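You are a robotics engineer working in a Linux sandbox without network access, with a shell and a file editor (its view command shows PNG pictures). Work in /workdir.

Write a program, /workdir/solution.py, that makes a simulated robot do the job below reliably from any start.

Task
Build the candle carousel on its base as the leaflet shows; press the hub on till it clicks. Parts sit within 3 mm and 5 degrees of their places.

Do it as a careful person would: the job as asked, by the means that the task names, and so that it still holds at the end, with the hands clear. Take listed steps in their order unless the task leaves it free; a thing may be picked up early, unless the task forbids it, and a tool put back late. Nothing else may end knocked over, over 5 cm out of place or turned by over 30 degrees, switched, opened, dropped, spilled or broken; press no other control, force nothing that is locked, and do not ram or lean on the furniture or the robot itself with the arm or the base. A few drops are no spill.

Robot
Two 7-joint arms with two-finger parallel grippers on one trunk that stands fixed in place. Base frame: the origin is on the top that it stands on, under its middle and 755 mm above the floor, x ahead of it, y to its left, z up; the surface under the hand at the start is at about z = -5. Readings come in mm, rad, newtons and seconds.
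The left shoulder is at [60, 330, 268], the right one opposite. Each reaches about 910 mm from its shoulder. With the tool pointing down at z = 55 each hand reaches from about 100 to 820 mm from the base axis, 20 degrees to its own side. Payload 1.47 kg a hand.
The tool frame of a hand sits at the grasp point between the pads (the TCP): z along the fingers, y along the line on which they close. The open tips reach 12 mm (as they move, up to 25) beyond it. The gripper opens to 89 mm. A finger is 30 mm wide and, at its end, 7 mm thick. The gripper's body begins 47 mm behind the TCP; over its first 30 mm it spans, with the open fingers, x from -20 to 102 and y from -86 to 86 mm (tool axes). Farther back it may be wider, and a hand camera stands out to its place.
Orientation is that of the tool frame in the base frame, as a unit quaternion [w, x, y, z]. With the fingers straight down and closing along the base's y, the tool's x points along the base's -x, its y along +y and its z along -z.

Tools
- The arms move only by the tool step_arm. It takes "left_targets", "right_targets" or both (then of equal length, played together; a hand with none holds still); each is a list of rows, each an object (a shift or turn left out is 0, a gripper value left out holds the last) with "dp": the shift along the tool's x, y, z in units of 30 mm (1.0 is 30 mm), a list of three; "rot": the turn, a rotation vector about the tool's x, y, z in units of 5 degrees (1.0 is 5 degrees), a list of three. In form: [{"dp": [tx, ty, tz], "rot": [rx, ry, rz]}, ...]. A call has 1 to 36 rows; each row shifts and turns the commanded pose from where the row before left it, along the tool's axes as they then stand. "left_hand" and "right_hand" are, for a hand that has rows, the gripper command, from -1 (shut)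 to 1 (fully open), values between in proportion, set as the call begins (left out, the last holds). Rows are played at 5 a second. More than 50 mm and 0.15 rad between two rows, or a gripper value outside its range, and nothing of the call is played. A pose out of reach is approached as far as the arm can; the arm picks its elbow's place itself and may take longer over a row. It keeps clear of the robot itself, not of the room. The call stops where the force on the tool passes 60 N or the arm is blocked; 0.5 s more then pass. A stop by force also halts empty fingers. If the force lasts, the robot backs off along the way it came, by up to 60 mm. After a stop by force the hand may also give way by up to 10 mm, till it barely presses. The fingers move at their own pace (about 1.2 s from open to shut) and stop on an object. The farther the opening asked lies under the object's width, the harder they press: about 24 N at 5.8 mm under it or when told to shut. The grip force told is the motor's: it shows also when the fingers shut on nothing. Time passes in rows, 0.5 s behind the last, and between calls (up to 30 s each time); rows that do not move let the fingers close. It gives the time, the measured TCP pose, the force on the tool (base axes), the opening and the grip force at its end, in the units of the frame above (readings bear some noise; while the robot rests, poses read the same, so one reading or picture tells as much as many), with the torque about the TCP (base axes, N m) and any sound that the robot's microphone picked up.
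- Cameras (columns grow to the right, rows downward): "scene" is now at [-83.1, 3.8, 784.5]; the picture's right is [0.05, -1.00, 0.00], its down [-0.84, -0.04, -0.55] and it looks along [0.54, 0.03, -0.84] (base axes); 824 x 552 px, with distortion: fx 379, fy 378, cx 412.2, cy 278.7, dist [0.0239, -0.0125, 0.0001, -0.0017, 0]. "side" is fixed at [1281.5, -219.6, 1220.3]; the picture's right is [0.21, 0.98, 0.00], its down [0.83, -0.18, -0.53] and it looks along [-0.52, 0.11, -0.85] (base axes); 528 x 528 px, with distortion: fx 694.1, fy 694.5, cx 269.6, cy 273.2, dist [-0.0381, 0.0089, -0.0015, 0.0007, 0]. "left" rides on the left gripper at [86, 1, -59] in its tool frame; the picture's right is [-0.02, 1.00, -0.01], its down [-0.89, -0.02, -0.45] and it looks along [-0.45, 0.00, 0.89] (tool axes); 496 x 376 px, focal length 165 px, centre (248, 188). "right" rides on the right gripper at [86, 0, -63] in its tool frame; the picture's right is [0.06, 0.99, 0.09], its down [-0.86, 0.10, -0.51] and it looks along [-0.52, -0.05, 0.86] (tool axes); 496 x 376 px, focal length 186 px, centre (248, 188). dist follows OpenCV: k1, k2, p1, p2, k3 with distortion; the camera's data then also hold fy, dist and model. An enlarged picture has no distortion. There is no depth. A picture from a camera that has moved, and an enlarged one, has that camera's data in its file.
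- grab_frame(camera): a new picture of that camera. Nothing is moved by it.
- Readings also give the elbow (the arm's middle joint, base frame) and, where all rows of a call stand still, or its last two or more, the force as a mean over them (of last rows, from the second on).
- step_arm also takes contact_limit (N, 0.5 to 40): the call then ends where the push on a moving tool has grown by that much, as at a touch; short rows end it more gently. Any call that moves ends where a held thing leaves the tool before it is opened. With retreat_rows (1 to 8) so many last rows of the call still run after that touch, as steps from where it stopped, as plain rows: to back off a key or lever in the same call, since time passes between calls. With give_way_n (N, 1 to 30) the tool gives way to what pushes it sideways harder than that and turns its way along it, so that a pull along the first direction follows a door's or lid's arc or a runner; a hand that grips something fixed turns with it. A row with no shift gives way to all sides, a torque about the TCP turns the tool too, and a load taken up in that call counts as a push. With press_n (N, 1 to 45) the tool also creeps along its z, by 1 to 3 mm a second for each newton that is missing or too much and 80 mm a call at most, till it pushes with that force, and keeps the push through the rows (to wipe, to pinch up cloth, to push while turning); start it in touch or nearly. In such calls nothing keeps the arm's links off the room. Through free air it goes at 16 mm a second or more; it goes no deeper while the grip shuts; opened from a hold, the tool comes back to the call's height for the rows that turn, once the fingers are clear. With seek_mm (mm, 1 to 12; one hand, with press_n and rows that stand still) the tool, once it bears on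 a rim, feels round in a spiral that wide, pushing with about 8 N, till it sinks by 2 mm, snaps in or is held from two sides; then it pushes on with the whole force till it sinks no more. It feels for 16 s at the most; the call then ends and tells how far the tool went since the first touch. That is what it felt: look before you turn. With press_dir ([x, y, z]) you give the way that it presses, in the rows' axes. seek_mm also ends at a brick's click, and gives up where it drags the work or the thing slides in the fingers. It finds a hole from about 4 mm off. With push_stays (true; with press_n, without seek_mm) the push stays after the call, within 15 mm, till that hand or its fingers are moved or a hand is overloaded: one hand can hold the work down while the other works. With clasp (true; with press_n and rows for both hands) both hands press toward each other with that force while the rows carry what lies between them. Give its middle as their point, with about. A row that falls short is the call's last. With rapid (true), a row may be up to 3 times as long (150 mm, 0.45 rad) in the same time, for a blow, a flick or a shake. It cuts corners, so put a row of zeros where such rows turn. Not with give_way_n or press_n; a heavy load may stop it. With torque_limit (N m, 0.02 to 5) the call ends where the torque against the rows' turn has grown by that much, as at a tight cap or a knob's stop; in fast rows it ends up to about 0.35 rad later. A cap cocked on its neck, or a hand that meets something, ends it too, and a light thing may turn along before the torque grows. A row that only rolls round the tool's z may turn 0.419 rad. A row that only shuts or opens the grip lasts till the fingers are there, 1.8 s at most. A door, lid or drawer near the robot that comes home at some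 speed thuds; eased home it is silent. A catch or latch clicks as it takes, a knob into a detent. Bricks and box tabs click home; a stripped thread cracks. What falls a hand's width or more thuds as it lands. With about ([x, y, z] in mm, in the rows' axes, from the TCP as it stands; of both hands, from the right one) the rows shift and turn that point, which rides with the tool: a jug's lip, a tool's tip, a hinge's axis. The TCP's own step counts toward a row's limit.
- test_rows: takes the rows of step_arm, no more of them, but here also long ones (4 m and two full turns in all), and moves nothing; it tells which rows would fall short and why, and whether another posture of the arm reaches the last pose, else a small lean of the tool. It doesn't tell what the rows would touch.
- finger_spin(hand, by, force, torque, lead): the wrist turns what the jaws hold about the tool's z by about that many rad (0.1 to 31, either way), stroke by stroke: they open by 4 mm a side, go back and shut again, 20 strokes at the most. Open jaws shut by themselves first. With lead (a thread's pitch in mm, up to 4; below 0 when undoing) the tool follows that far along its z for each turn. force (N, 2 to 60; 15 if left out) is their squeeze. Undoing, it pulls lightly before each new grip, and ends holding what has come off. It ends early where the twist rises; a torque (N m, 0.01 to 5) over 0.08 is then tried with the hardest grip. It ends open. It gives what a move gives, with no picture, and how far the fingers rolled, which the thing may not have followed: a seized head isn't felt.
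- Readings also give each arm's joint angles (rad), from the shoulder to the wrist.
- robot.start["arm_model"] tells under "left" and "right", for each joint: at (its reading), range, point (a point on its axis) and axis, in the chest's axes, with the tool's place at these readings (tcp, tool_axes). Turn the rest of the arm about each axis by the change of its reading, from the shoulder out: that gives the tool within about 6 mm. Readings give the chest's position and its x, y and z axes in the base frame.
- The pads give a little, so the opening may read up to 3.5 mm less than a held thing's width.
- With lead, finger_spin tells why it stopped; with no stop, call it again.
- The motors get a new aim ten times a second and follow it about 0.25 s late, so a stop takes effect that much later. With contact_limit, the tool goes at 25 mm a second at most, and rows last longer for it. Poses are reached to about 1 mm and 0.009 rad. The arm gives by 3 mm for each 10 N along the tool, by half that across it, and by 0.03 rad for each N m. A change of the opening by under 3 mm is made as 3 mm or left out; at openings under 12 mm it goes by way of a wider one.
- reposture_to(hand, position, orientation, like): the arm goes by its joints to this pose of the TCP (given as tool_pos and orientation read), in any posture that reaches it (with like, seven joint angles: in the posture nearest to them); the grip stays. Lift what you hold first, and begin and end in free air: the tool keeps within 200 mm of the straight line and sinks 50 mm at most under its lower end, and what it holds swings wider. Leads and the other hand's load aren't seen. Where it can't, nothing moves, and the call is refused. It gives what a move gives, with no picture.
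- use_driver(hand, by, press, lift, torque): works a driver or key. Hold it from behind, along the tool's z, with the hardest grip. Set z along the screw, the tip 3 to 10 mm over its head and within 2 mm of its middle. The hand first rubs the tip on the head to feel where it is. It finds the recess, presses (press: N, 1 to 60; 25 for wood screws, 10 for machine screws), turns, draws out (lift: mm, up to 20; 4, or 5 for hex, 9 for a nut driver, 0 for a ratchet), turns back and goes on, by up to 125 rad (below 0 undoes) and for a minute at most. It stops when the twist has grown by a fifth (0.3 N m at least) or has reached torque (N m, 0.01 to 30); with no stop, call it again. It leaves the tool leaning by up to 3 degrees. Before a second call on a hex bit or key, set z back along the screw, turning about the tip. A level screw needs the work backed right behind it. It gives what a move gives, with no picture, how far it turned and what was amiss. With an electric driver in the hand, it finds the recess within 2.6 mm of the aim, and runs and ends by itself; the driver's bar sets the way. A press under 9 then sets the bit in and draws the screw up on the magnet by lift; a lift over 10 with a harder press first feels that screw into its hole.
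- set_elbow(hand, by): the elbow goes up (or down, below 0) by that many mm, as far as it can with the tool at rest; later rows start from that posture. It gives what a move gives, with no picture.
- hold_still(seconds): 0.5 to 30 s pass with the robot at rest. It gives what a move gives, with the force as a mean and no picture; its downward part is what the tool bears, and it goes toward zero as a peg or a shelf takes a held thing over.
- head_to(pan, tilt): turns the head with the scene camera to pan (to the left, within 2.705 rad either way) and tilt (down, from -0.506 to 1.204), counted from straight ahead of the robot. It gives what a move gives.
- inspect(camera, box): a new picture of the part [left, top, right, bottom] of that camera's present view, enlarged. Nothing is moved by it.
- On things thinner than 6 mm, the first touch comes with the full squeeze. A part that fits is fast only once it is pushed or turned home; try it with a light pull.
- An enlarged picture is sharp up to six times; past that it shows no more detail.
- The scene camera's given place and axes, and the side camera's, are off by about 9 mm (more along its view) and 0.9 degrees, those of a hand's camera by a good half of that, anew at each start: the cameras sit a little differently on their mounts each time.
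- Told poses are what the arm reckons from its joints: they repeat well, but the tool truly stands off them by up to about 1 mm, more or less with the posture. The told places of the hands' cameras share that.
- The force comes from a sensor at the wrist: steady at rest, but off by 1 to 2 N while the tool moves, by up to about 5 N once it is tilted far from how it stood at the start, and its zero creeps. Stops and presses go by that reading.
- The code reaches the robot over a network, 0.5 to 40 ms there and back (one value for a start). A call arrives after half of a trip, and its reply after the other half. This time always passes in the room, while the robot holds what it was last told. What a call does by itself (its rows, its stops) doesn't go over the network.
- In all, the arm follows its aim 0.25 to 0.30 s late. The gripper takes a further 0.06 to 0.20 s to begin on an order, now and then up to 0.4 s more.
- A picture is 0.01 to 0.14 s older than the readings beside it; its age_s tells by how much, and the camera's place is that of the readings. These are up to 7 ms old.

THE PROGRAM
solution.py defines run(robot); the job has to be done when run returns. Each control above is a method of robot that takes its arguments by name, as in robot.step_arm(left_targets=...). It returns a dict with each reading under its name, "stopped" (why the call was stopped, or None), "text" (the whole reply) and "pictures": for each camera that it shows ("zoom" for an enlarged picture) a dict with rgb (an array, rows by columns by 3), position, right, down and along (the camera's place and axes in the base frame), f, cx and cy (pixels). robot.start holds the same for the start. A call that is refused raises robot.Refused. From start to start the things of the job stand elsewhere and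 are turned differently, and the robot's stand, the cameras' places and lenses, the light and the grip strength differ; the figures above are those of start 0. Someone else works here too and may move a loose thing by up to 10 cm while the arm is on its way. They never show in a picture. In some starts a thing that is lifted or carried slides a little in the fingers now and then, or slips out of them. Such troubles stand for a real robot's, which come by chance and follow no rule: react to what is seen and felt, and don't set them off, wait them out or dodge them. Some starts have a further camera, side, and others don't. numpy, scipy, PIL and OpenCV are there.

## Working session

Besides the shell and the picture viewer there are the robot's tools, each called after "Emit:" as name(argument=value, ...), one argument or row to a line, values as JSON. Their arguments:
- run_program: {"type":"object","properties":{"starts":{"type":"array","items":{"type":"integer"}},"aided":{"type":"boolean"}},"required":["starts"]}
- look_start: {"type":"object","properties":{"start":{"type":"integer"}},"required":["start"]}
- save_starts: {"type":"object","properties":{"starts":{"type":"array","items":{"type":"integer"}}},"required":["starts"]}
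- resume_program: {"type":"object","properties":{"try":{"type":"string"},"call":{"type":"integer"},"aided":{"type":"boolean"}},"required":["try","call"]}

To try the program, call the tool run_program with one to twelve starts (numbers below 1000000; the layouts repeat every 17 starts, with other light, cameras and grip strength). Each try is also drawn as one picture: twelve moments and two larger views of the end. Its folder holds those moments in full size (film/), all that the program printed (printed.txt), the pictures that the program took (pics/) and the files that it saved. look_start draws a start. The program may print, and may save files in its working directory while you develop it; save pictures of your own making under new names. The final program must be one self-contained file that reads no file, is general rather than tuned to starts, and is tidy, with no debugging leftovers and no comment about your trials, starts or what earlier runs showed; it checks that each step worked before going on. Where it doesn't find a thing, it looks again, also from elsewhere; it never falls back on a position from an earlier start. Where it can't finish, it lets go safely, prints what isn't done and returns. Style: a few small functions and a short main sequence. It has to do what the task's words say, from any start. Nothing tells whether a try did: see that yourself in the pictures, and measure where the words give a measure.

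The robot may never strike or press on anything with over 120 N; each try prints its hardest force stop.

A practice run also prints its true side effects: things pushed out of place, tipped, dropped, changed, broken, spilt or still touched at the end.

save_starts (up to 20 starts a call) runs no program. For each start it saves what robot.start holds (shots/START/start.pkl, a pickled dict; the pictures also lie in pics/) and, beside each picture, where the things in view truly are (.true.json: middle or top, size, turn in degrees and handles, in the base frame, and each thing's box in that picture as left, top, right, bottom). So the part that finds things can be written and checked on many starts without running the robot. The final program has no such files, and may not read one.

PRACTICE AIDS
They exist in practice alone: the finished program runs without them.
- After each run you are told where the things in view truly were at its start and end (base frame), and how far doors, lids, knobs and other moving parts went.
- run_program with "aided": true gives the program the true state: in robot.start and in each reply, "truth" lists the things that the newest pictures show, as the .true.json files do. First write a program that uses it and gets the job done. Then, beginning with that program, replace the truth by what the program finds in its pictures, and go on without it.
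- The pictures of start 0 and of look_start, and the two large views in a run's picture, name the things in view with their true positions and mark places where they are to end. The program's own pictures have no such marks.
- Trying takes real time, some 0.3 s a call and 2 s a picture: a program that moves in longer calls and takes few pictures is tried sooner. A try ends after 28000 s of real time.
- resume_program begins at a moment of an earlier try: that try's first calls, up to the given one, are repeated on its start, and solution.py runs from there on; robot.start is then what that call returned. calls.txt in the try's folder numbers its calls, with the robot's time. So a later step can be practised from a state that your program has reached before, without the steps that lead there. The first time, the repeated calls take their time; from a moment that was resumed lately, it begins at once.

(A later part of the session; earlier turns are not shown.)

View /workdir/dev/v.png

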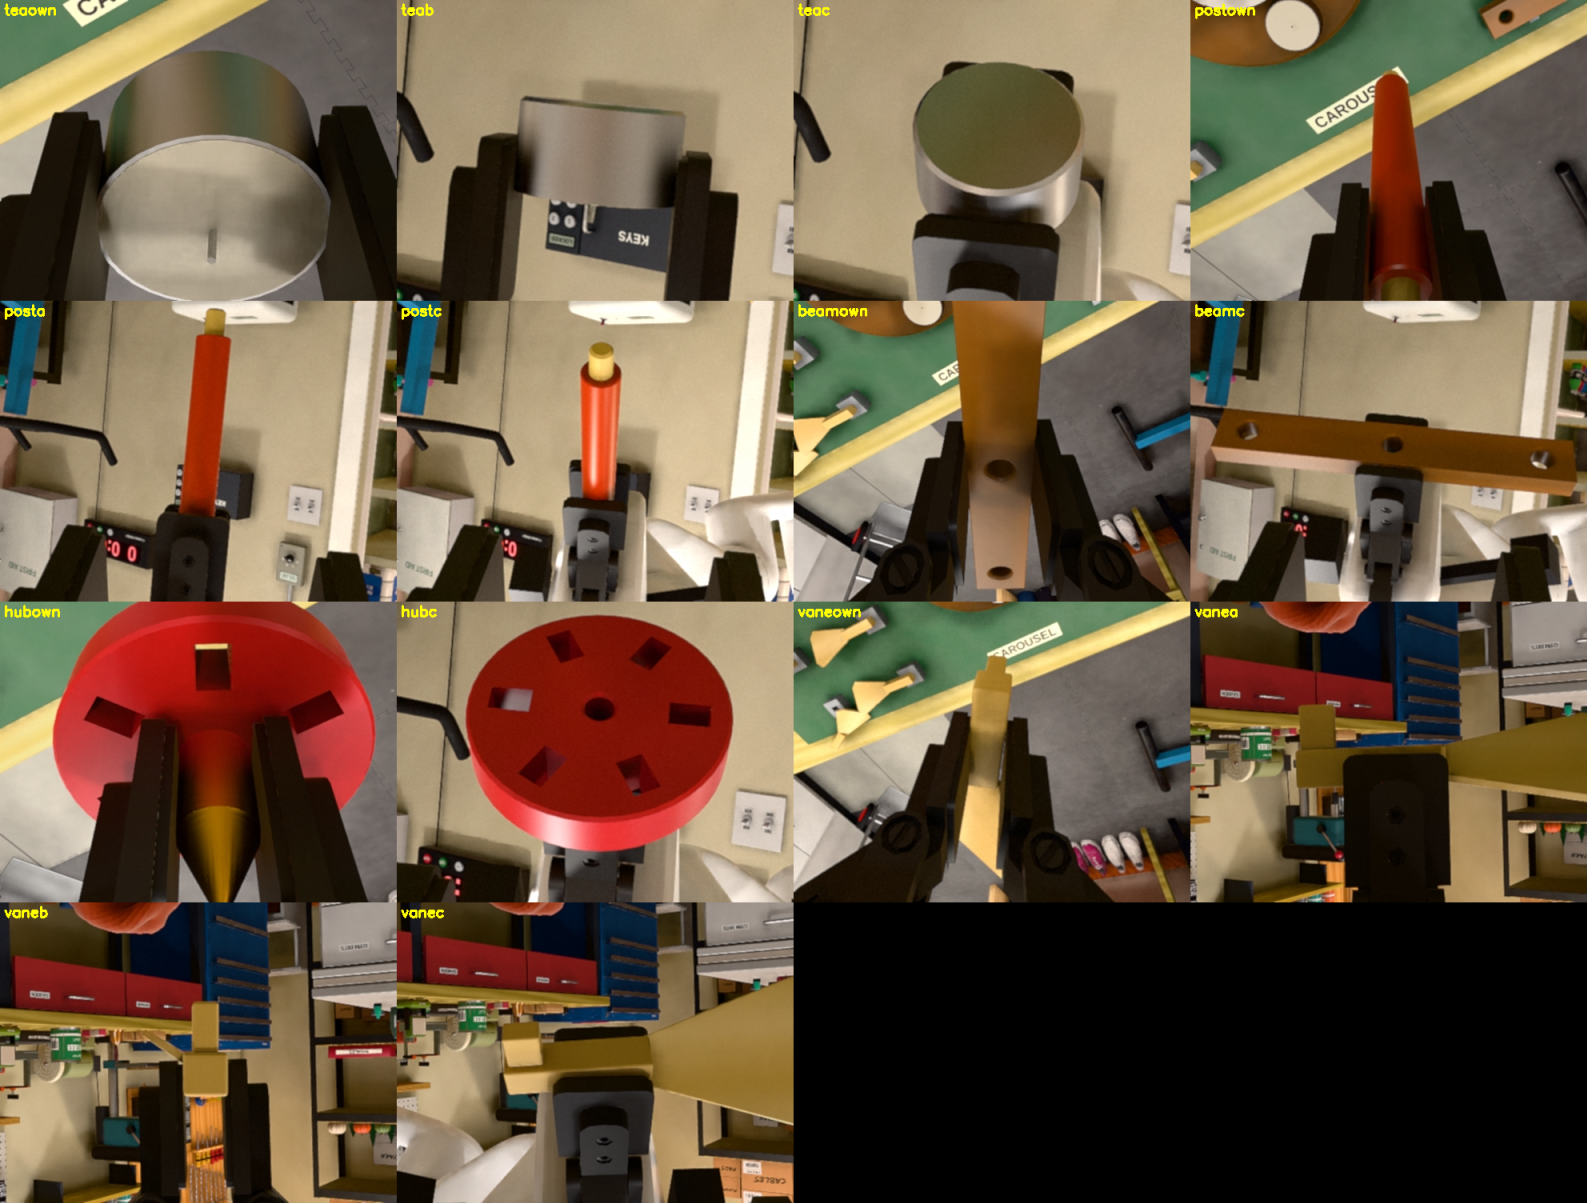

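```bash
cd /workdir; ls dev runs shots; cat dev/xlib.py
```

```text
dev:
all_truth.txt
e1.py
e2.py
e3.py
e4.py
e5.py
e6.py
e7.py
kleft0.npy
kleft0b.npy
kright0.npy
kright0b.npy
m0.png
m1.png
m1.py
m2.py
m3.py
m4.py
m5.py
m6.py
m7.py
meas.py
model.py
mont.py
tr.py
v-30.png
v.png
v2.png
v30.png
xlib.py

runs:
002_start1
003_start0
005_start0
006_start0
007_start0
008_start0
009_start0
010_start0
011_start0
012_start0
013_start0

shots:
0
1
10
1000
11
12
123456
13
14
15
16
17
18
19
2
20
21
22
23
3
32
34
4
49
5
5000
6
7
77777
8
9
999999
import numpy as np, cv2, pickle, time
from scipy.spatial.transform import Rotation as Rot
np.set_printoptions(precision=2,suppress=True,linewidth=160)
STRICT=True
def R_of(q): return Rot.from_quat([q[1],q[2],q[3],q[0]]).as_matrix()
def q_of(R):
    q=Rot.from_matrix(R).as_quat(); return [float(q[3]),float(q[0]),float(q[1]),float(q[2])]
def Rz(a): return Rot.from_euler('z',a,degrees=True).as_matrix()
def Ry(a): return Rot.from_euler('y',a,degrees=True).as_matrix()
def Rx(a): return Rot.from_euler('x',a,degrees=True).as_matrix()
DOWN=np.diag([-1.,1,-1])
def down(yaw=0,pitch=0,roll=0): return Rz(yaw)@DOWN@Ry(pitch)@Rx(roll)
class X:
    def __init__(s,robot): s.r=robot; s.last=robot.start; s.log=[]
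    def pose(s,h): return np.array(s.last[h+'_tool_pos'],float),R_of(s.last[h+'_orientation'])
    def rows(s,h,p,R,step=30,astep=0.12):
        p0,R0=s.pose(h); p=np.array(p,float)
        rv=Rot.from_matrix(R0.T@R).as_rotvec()
        n=int(max(1,np.ceil(np.linalg.norm(p-p0)/step),np.ceil(np.linalg.norm(rv)/astep)))
        rows=[];Rk=R0
        for k in range(n):
            rows.append({'dp':(Rk.T@(p-p0)/n/30).tolist(),'rot':(rv/n/np.radians(5)).tolist()})
            Rk=Rk@Rot.from_rotvec(rv/n).as_matrix()
        return rows
    def step(s,h,rows,grip=None,**k):
        if grip is not None: k[h+'_hand']=grip
        s.last=s.r.step_arm(**{h+'_targets':rows},**k)
        if s.last['stopped']: print('STOPPED',s.last['stopped'][:70])
        return s.last
    def move(s,h,p,R=None,step=30,grip=None,**k):
        if R is None: R=s.pose(h)[1]
        rows=s.rows(h,p,R,step)
        for i in range(0,len(rows),36): s.step(h,rows[i:i+36],grip,**k)
        p1,R1=s.pose(h)
        return p1-p,np.degrees(Rot.from_matrix(R1@R.T).as_rotvec())
    def grip(s,h,mm):
        return s.step(h,[{}],float(np.clip(mm/89*2-1,-1,1)))
    def state(s,h):
        L=s.last; return f"t{L['t']} p{np.array(L[h+'_tool_pos'])} F{np.array(L[h+'_force'])} M{np.array(L[h+'_moment'])} gap{L[h+'_finger_gap']} g{L[h+'_grasp_force']}"
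    def keep(s,name,h,r,key):
        p=dict(r['pictures'][key]); p['name']=name; p['hand']=h; p['truth']=r.get('truth')
        if h in('left','right'): p['tool']=s.pose(h); p['gap']=s.last[h+'_finger_gap']; p['q']=s.last[h+'_joint angles']
        s.log.append(p); return p
    def shot(s,name,h):
        return s.keep(name,h,s.r.grab_frame(camera=h),h)
    def cam(s,h):
        if not hasattr(s,'c'+h): setattr(s,'c'+h,(s.r.grab_frame(camera=h)['pictures'][h],*s.pose(h)))
        c,p0,R0=getattr(s,'c'+h)
        p,R=s.pose(h); M=R@R0.T
        return dict(c,position=p+M@(c['position']-p0),right=M@c['right'],down=M@c['down'],along=M@c['along'])
    def zoom(s,name,h,P,half):
        c=s.cam(h); d=np.array(P)-c['position']; z=d@c['along']
        u=c['cx']+c['f']*d@c['right']/z; v=c['cy']+c['f']*d@c['down']/z; w=half*c['f']/z
        box=[max(0,u-w*1.319),max(0,v-w),min(496,u+w*1.319),min(376,v+w)]
        return s.keep(name,h,s.r.inspect(camera=h,box=[int(round(b)) for b in box]),'zoom')
    def aim(s,h,P,dist,R):
        """camera looks at P from dist with tool orientation R"""
        c=s.cam(h); p,R0=s.pose(h); ct=R0.T@(c['position']-p); al=R0.T@c['along']
        return np.array(P)-R@(ct+dist*al)
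    def save(s): pickle.dump(s.log,open('log.pkl','wb'))
class Kin:
    def __init__(s,start,h):
        m=start['arm_model'][h]; s.at=np.array(m['at']); s.range=np.array(m['range'])
        C=np.array(start['chest axes']).T; o=np.array(start['chest position'])
        s.pt=np.array(m['point'])@C.T+o; s.ax=np.array(m['axis'])@C.T; s.ax/=np.linalg.norm(s.ax,axis=1)[:,None]
        s.tcp=C@m['tcp']+o; s.R=C@np.array(m['tool_axes']).T
    def fk(s,q):
        Rs=Rot.from_rotvec(s.ax*(q-s.at)[:,None]).as_matrix(); R=np.eye(3); t=np.zeros(3); P=[];A=[]
        for i in range(7):
            P.append(R@s.pt[i]+t); A.append(R@s.ax[i]); t=t+R@(s.pt[i]-Rs[i]@s.pt[i]); R=R@Rs[i]
        return R@s.tcp+t,R@s.R,np.array(P),np.array(A)
    def ik(s,p,R,q3=0.):
        az=np.arctan2(p[1]-s.pt[0][1],p[0]-s.pt[0][0])
        q=np.array([az*s.ax[0][2],0,q3,1.8,0,1.3,0]); 
        _,R0,_,A=s.fk(q); x=R0.T@R[:,0]; q[6]=np.arctan2(x[1],x[0])*np.sign(A[6]@R0[:,2])
        for it in range(40):
            t,Rq,P,A=s.fk(q); e=np.r_[(p-t)/300,Rot.from_matrix(R@Rq.T).as_rotvec()]
            if np.abs(e).max()<1e-3: break
            J=np.vstack([np.cross(A,t-P).T/300,A.T]); J[:,2]=0
            d=J.T@np.linalg.solve(J@J.T+1e-3*np.eye(6),e); q+=d*min(1,.5/np.abs(d).max())
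        else: return None
        q[6]=(q[6]+np.pi)%(2*np.pi)-np.pi
        return q
def goto(x,h,p,R):
    q=Kin(x.r.start,h).ik(np.array(p,float),R)
    try:
        x.last=x.r.reposture_to(hand=h,position=[float(v) for v in p],orientation=q_of(R),**({} if q is None else {'like':q.tolist()}))
    except x.r.Refused as e:
        print('REFUSED',p,q,e)
        if STRICT: raise SystemError('refused')
        return False
    p1,R1=x.pose(h)
    return True
def sound(x):
    return [l for l in x.last['text'].split('\n') if not any(l.startswith(k) for k in('t:','left_','right_','chest','head','left joints','right joints'))]
def exact(x,h,p,R,n=3):
    """closed loop on the measured pose"""
    x.move(h,p,R); 
    for i in range(n):
        x.step(h,[{}]); p1,R1=x.pose(h)
        if np.abs(p1-p).max()<.25: break
        x.move(h,p,R)
def pick(x,h,p,R,width,gap=None,up=70):
    p=np.array(p,float)
    goto(x,h,p+[0,0,up+60],R); x.grip(h,gap or width+22); x.move(h,p+[0,0,10],R); exact(x,h,p,R,1)
    x.step(h,[{}],-1); print('grasp',x.state(h))
    x.move(h,p+[0,0,20],R,step=5); print('lift',x.state(h),sound(x)); x.move(h,p+[0,0,up+60],R)
def display(x,name,zrel,half):
    R=down(0); P=np.array([520,30,250.])
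    goto(x,'left',P,R); x.last=x.r.hold_still(seconds=.5); C=P+[0,0,zrel]
    x.zoom(name+'own','left',C,half*.8)
    Rr=down(90,-63); goto(x,'right',x.aim('right',C,260,Rr),Rr); x.last=x.r.hold_still(seconds=.5)
    for k,R in (('a',down(0)),('b',down(90)),('c',down(0,0,0)@Rx(0))):
        if k=='c': R=Rx(-50)@down(0)
        x.move('left',C+R@[0,0,zrel],R); x.last=x.r.hold_still(seconds=.5)
        p=x.zoom(name+k,'right',C,half); p['other']=x.pose('left'); p['ogap']=x.last['left_finger_gap']
    x.move('left',P,down(0)); goto(x,'right',[400,-450,330],down(-20))
def insert(x,h,p,R,start=22,press=12):
    p=np.array(p,float)
    goto(x,h,p+[0,0,start+60],R); exact(x,h,p+[0,0,start],R)
    print('above',x.state(h))
    x.move(h,p-[0,0,3],R,step=3,contact_limit=5); print('touch',x.state(h),x.pose(h)[0]-p,sound(x))
    x.step(h,[{}]*5,press_n=press,press_dir=list(R.T@[0,0,-1.])); print('press',x.state(h),x.pose(h)[0]-p,sound(x))
def release(x,h,gap):
    x.grip(h,gap); print('open',x.state(h),sound(x)); p,R=x.pose(h); x.move(h,p-70*R[:,2],R); x.move(h,x.pose(h)[0]+[0,0,60],R)
def truth(x,*names):
    r=x.r.grab_frame(camera='side')
    for t in r.get('truth',[]):
        if any(n in t['name'] for n in names): print('   T',t['name'],t['centre'],t['yaw'],t['tilt'],t['foot_top_z'])
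```

```bash
cd /workdir; cat dev/meas.py; cat dev/e7.py; cat dev/tr.py; cat dev/mont.py
```

```text
import numpy as np, cv2, pickle
from scipy.spatial.transform import Rotation as Rot
from scipy.optimize import least_squares
from scipy.ndimage import map_coordinates
from mont import mont
np.set_printoptions(precision=2,suppress=True,linewidth=160)
def load(run): return {p['name']:p for p in pickle.load(open(f'/workdir/runs/{run}/log.pkl','rb'))}
def cam(p,k):
    R=np.array([p['right'],p['down'],p['along']]).T
    U,_,V=np.linalg.svd(R); R=U@V
    return p['position']+R@k[:3],R@Rot.from_rotvec(np.radians(k[3:6])).as_matrix()
def proj(p,k,P):
    C,R=cam(p,k); d=(P-C)@R
    return np.stack([p['cx']-.5+p['f']*d[...,0]/d[...,2],p['cy']-.5+p['f']*d[...,1]/d[...,2]],-1)
def ray(p,k,uv):
    C,R=cam(p,k); uv=np.array(uv,float)
    d=np.stack([(uv[...,0]+.5-p['cx'])/p['f'],(uv[...,1]+.5-p['cy'])/p['f'],np.ones(uv.shape[:-1])],-1)@R.T
    return C,d
def circ(c,r,n=48):
    a=np.arange(n)*2*np.pi/n; return np.array(c)+r*np.stack([np.cos(a),np.sin(a),0*a],1)
def normals(uv):
    t=np.roll(uv,-1,0)-np.roll(uv,1,0); t/=np.linalg.norm(t,axis=1)[:,None]; return np.stack([t[:,1],-t[:,0]],1)
def search(p,uv,n,L):
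    im=p.setdefault('bl',cv2.GaussianBlur(p['rgb'].astype(np.float32),(0,0),0.7))
    s=np.arange(-L,L+.01,.5); X=uv[:,None]+s[None,:,None]*n[:,None]
    v=cv2.remap(im,X[...,0].astype(np.float32),X[...,1].astype(np.float32),cv2.INTER_LINEAR,borderMode=cv2.BORDER_REPLICATE)
    g=np.linalg.norm(v[:,2:]-v[:,:-2],axis=2); i=np.clip(g.argmax(1),1,g.shape[1]-2); r=np.arange(len(i))
    a,b,c=g[r,i-1],g[r,i],g[r,i+1]; o=np.clip(.5*(a-c)/(a-2*b+c-1e-6),-1,1)
    return uv+(s[1:-1][i]+.5*o)[:,None]*n,b
def fit(curves,x0,views,Ls=(12,8,5,3,2,2),prior=None):
    """curves(x,view)->k,list of Nx3"""
    x=np.array(x0,float)
    for L in Ls:
        M=[]
        for p in views:
            k,cs=curves(x,p); uv=[proj(p,k,c) for c in cs]; n=np.vstack([normals(u) for u in uv]); e,g=search(p,np.vstack(uv),n,L); M.append((e,n,g>4))
        def res(x):
            o=[]
            for p,(e,n,w) in zip(views,M):
                k,cs=curves(x,p); o.append(((proj(p,k,np.vstack(cs))-e)*n).sum(1)*w)
            if prior: o.append(prior(x))
            return np.concatenate(o)
        r=least_squares(res,x,loss='cauchy',f_scale=max(.4,L/5),max_nfev=20); x=r.x
    print('median res',np.median(np.abs(r.fun)))
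    return x
def draw(p,k,cs,sc=2):
    im=cv2.resize(p['rgb'][:,:,::-1],None,fx=sc,fy=sc,interpolation=cv2.INTER_CUBIC)
    for c in cs:
        for u in proj(p,k,c): cv2.circle(im,(int(round((u[0]+.5)*sc-.5)),int(round((u[1]+.5)*sc-.5))),1,(255,255,0),-1)
    return im
def lathe(prof,n=48):
    return np.vstack([circ([0,0,z],r,n) for r,z in prof])
def box(x0,x1,y0,y1,z0,z1): return np.array([[x,y,z] for x in(x0,x1) for y in(y0,y1) for z in(z0,z1)],float)
def outline(pieces,p,k,step=5):
    """pieces: list of (verts world, tag); tag 'mark' = flat curve. returns piece idx,i,j,t,normal"""
    C,_=cam(p,k); H,W=p['rgb'].shape[:2]; lab=np.full((H,W),-1,np.int16); hs=[]
    solid=[a for a in range(len(pieces))]
    order=sorted(solid,key=lambda a:-np.linalg.norm(pieces[a][0].mean(0)-C) if not pieces[a][1].startswith('mark') else 0)
    o2=[]
    for a in order:
        if pieces[a][1].startswith('mark'): continue
        o2.append(a); o2+=[b for b in solid if pieces[b][1]==f'mark{a}']
    uv=[proj(p,k,v) for v,_ in pieces]; hull=[cv2.convexHull(u.astype(np.float32),returnPoints=False)[:,0] for u in uv]
    for a in o2: cv2.fillConvexPoly(lab,np.round(uv[a][hull[a]]*8).astype(np.int32),a,shift=3)
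    tags=np.array([t for _,t in pieces]+['bg']); out=[]
    rank=np.r_[np.argsort(o2),-1]
    for a in o2:
        if pieces[a][1].startswith('occ'): continue
        h=hull[a]; P=uv[a][h]; D=np.roll(P,-1,0)-P; l=np.linalg.norm(D,axis=1); cum=np.r_[0,np.cumsum(l)]
        s=np.arange(step/2,cum[-1],step); e=np.searchsorted(cum,s)-1; t=(s-cum[e])/l[e]
        n=np.stack([D[e,1],-D[e,0]],1)/l[e,None]; q=P[e]+t[:,None]*D[e]
        def L(q): return lab[np.clip(np.round(q[:,1]).astype(int),0,H-1),np.clip(np.round(q[:,0]).astype(int),0,W-1)]
        ok=(L(q-2*n)==a)&(tags[L(q+2*n)]!=tags[a])&(rank[L(q+2*n)]<rank[a])&(q>4).all(1)&(q<[W-5,H-5]).all(1)
        out.append((a,h[e][ok],np.roll(h,-1)[e][ok],t[ok],n[ok]))
    return out
def pts(pieces,ol): return np.vstack([pieces[a][0][i]*(1-t[:,None])+pieces[a][0][j]*t[:,None] for a,i,j,t,n in ol])
def fit2(model,x0,views,sig,Ls=(12,8,6,4,3,2,2),quiet=False):
    x0=np.array(x0,float); x=x0.copy(); sig=np.array(sig,float)
    for L in Ls:
        M=[]
        for p in views:
            k,pc=model(x,p); ol=outline(pc,p,k); n=np.vstack([o[4] for o in ol]); e,g=search(p,proj(p,k,pts(pc,ol)),n,L); M.append((ol,e,n,np.clip(g/20,0,1)))
        def res(x):
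            o=[]
            for p,(ol,e,n,w) in zip(views,M):
                k,pc=model(x,p); o.append(((proj(p,k,pts(pc,ol))-e)*n).sum(1)*w)
            return np.concatenate(o+[(x-x0)/sig*.3])
        r=least_squares(res,x,loss='cauchy',f_scale=max(.4,L/5),max_nfev=12); x=r.x
    if not quiet: print('median res',np.median(np.abs(r.fun)).round(3))
    return x
def show(model,x,p,sc=1):
    k,pc=model(x,p); return draw(p,k,[pts(pc,outline(pc,p,k))],sc)
def place(pieces,t,eul=(0,0,0)):
    R=Rot.from_euler('xyz',eul,degrees=True).as_matrix(); return [(v@R.T+t,c) for v,c in pieces]
def run(robot):
    robot.start.setdefault('arm_model',MODEL)
    x=X(robot); h='left'; B=np.array([455.5,-77.5,37.3]); a=-58.8
    goto(x,'right',[400,-450,330],down(-20))
    u=Rz(a)@[1,0,0]; v=Rz(a)@[0,1,0]
    for i,(P,s,yaw) in enumerate((([442.8,150.5,41.5],1,211.2),([375,235.4,41.5],-1,31.2))):
        pick(x,h,P,down(31),38,up=150)
        if i==0: display(x,'tea',-25,35)
        T=B+74.2*s*v+[0,0,34.5-9]; goto(x,h,T+[0,0,170],down(yaw)); insert(x,h,T,down(yaw),start=16,press=5); release(x,h,50); x.move(h,x.pose(h)[0]+[0,0,50]); truth(x,'tea')
    for i,(P,s) in enumerate((([325.5,22,126.6],1),([290.3,83,126.6],-1))):
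        pick(x,h,P,down(211),16,up=150)
        if i==0: display(x,'post',-55,70)
        T=B+70*s*u+[0,0,103.6]; yaw=a+180*(s>0)+(0 if s>0 else 40); goto(x,h,T+[0,0,170],down(yaw)); insert(x,h,T,down(yaw),start=16,press=10); release(x,h,30); x.move(h,x.pose(h)[0]+[0,0,50]); truth(x,'post')
    pick(x,h,[486.8,179.6,40.8],down(120.2),24,up=190)
    display(x,'beam',-20,75)
    T=B+[0,0,126.5]; goto(x,h,T+[0,0,130],down(a+180)); insert(x,h,T,down(a+180),start=44,press=10); release(x,h,40); truth(x,'beam','post','turn')
    pick(x,h,[400.9,342,51],down(89.3),17,up=190)
    display(x,'hub',-25,45)
    T=B+[0,0,113+44]; goto(x,h,T+[0,0,130],down(a+180)); exact(x,h,T+[0,0,32],down(a+180))
    x.move(h,T,down(a+180),step=3,contact_limit=4); print('touch',x.state(h),x.pose(h)[0]-T,sound(x)); truth(x,'hub')
    for f in (6,12,20,28,36,44):
        x.step(h,[{}]*5,press_n=f); print('press',f,x.state(h),x.pose(h)[0]-T,sound(x)); truth(x,'hub')
    release(x,h,40); truth(x,'hub','beam','turn')
    goto(x,h,[380,420,330],down(30)); h='right'
    R=down(-60); O=np.array([576.5,-371.1,24.6]); P=O+Rz(-60)@[24,0,25.5]
    pick(x,h,P,R,12,up=200)
    C=np.array([520,-30,300.]); goto(x,h,C,down(0)); x.last=robot.hold_still(seconds=.5); x.zoom('vaneown',h,C+[0,0,-20],60)
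    Rl=down(-90,-63); goto(x,'left',x.aim('left',C+[0,0,-25],230,Rl),Rl)
    for k,R in (('a',down(0)),('b',down(-90)),('c',Rx(50)@down(0))):
        x.move(h,C,R); x.last=robot.hold_still(seconds=.5); p=x.zoom('vane'+k,'left',C+R@[0,0,25],50); p['other']=x.pose(h)
    x.move(h,C,down(0)); goto(x,'left',[380,420,330],down(30))
    x.save()
import json,glob,pickle,numpy as np
def truth(s):
    T={}
    for f in glob.glob(f'/workdir/shots/{s}/pics/*.true.json'):
        for t in json.load(open(f))['things']:
            T[(t['name'],tuple(t['centre']))]=t
    return sorted(T.values(),key=lambda t:t['name'])
def start(s): return pickle.load(open(f'/workdir/shots/{s}/start.pkl','rb'))
import sys,pickle,cv2,numpy as np
def mont(ims,cols=3,out='/workdir/dev/v.png',scale=1):
    h=max(i.shape[0] for i in ims); w=max(i.shape[1] for i in ims)
    ims=[cv2.copyMakeBorder(i,0,h-i.shape[0],0,w-i.shape[1],cv2.BORDER_CONSTANT) for i in ims]
    while len(ims)%cols: ims.append(np.zeros_like(ims[0]))
    m=np.vstack([np.hstack(ims[i:i+cols]) for i in range(0,len(ims),cols)])
    if scale!=1: m=cv2.resize(m,None,fx=scale,fy=scale,interpolation=cv2.INTER_AREA if scale<1 else cv2.INTER_CUBIC)
    cv2.imwrite(out,m)
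def lab(p):
    im=p['rgb'][:,:,::-1].copy(); cv2.putText(im,p['name'],(5,18),0,0.6,(0,255,255),2); return im
if __name__=='__main__':
    import re
    L=pickle.load(open(f'/workdir/runs/{sys.argv[1]}/log.pkl','rb'))
    mont([lab(p) for p in L if re.match(sys.argv[2],p['name'])],int(sys.argv[3]),scale=float(sys.argv[4]) if len(sys.argv)>4 else 1)
```

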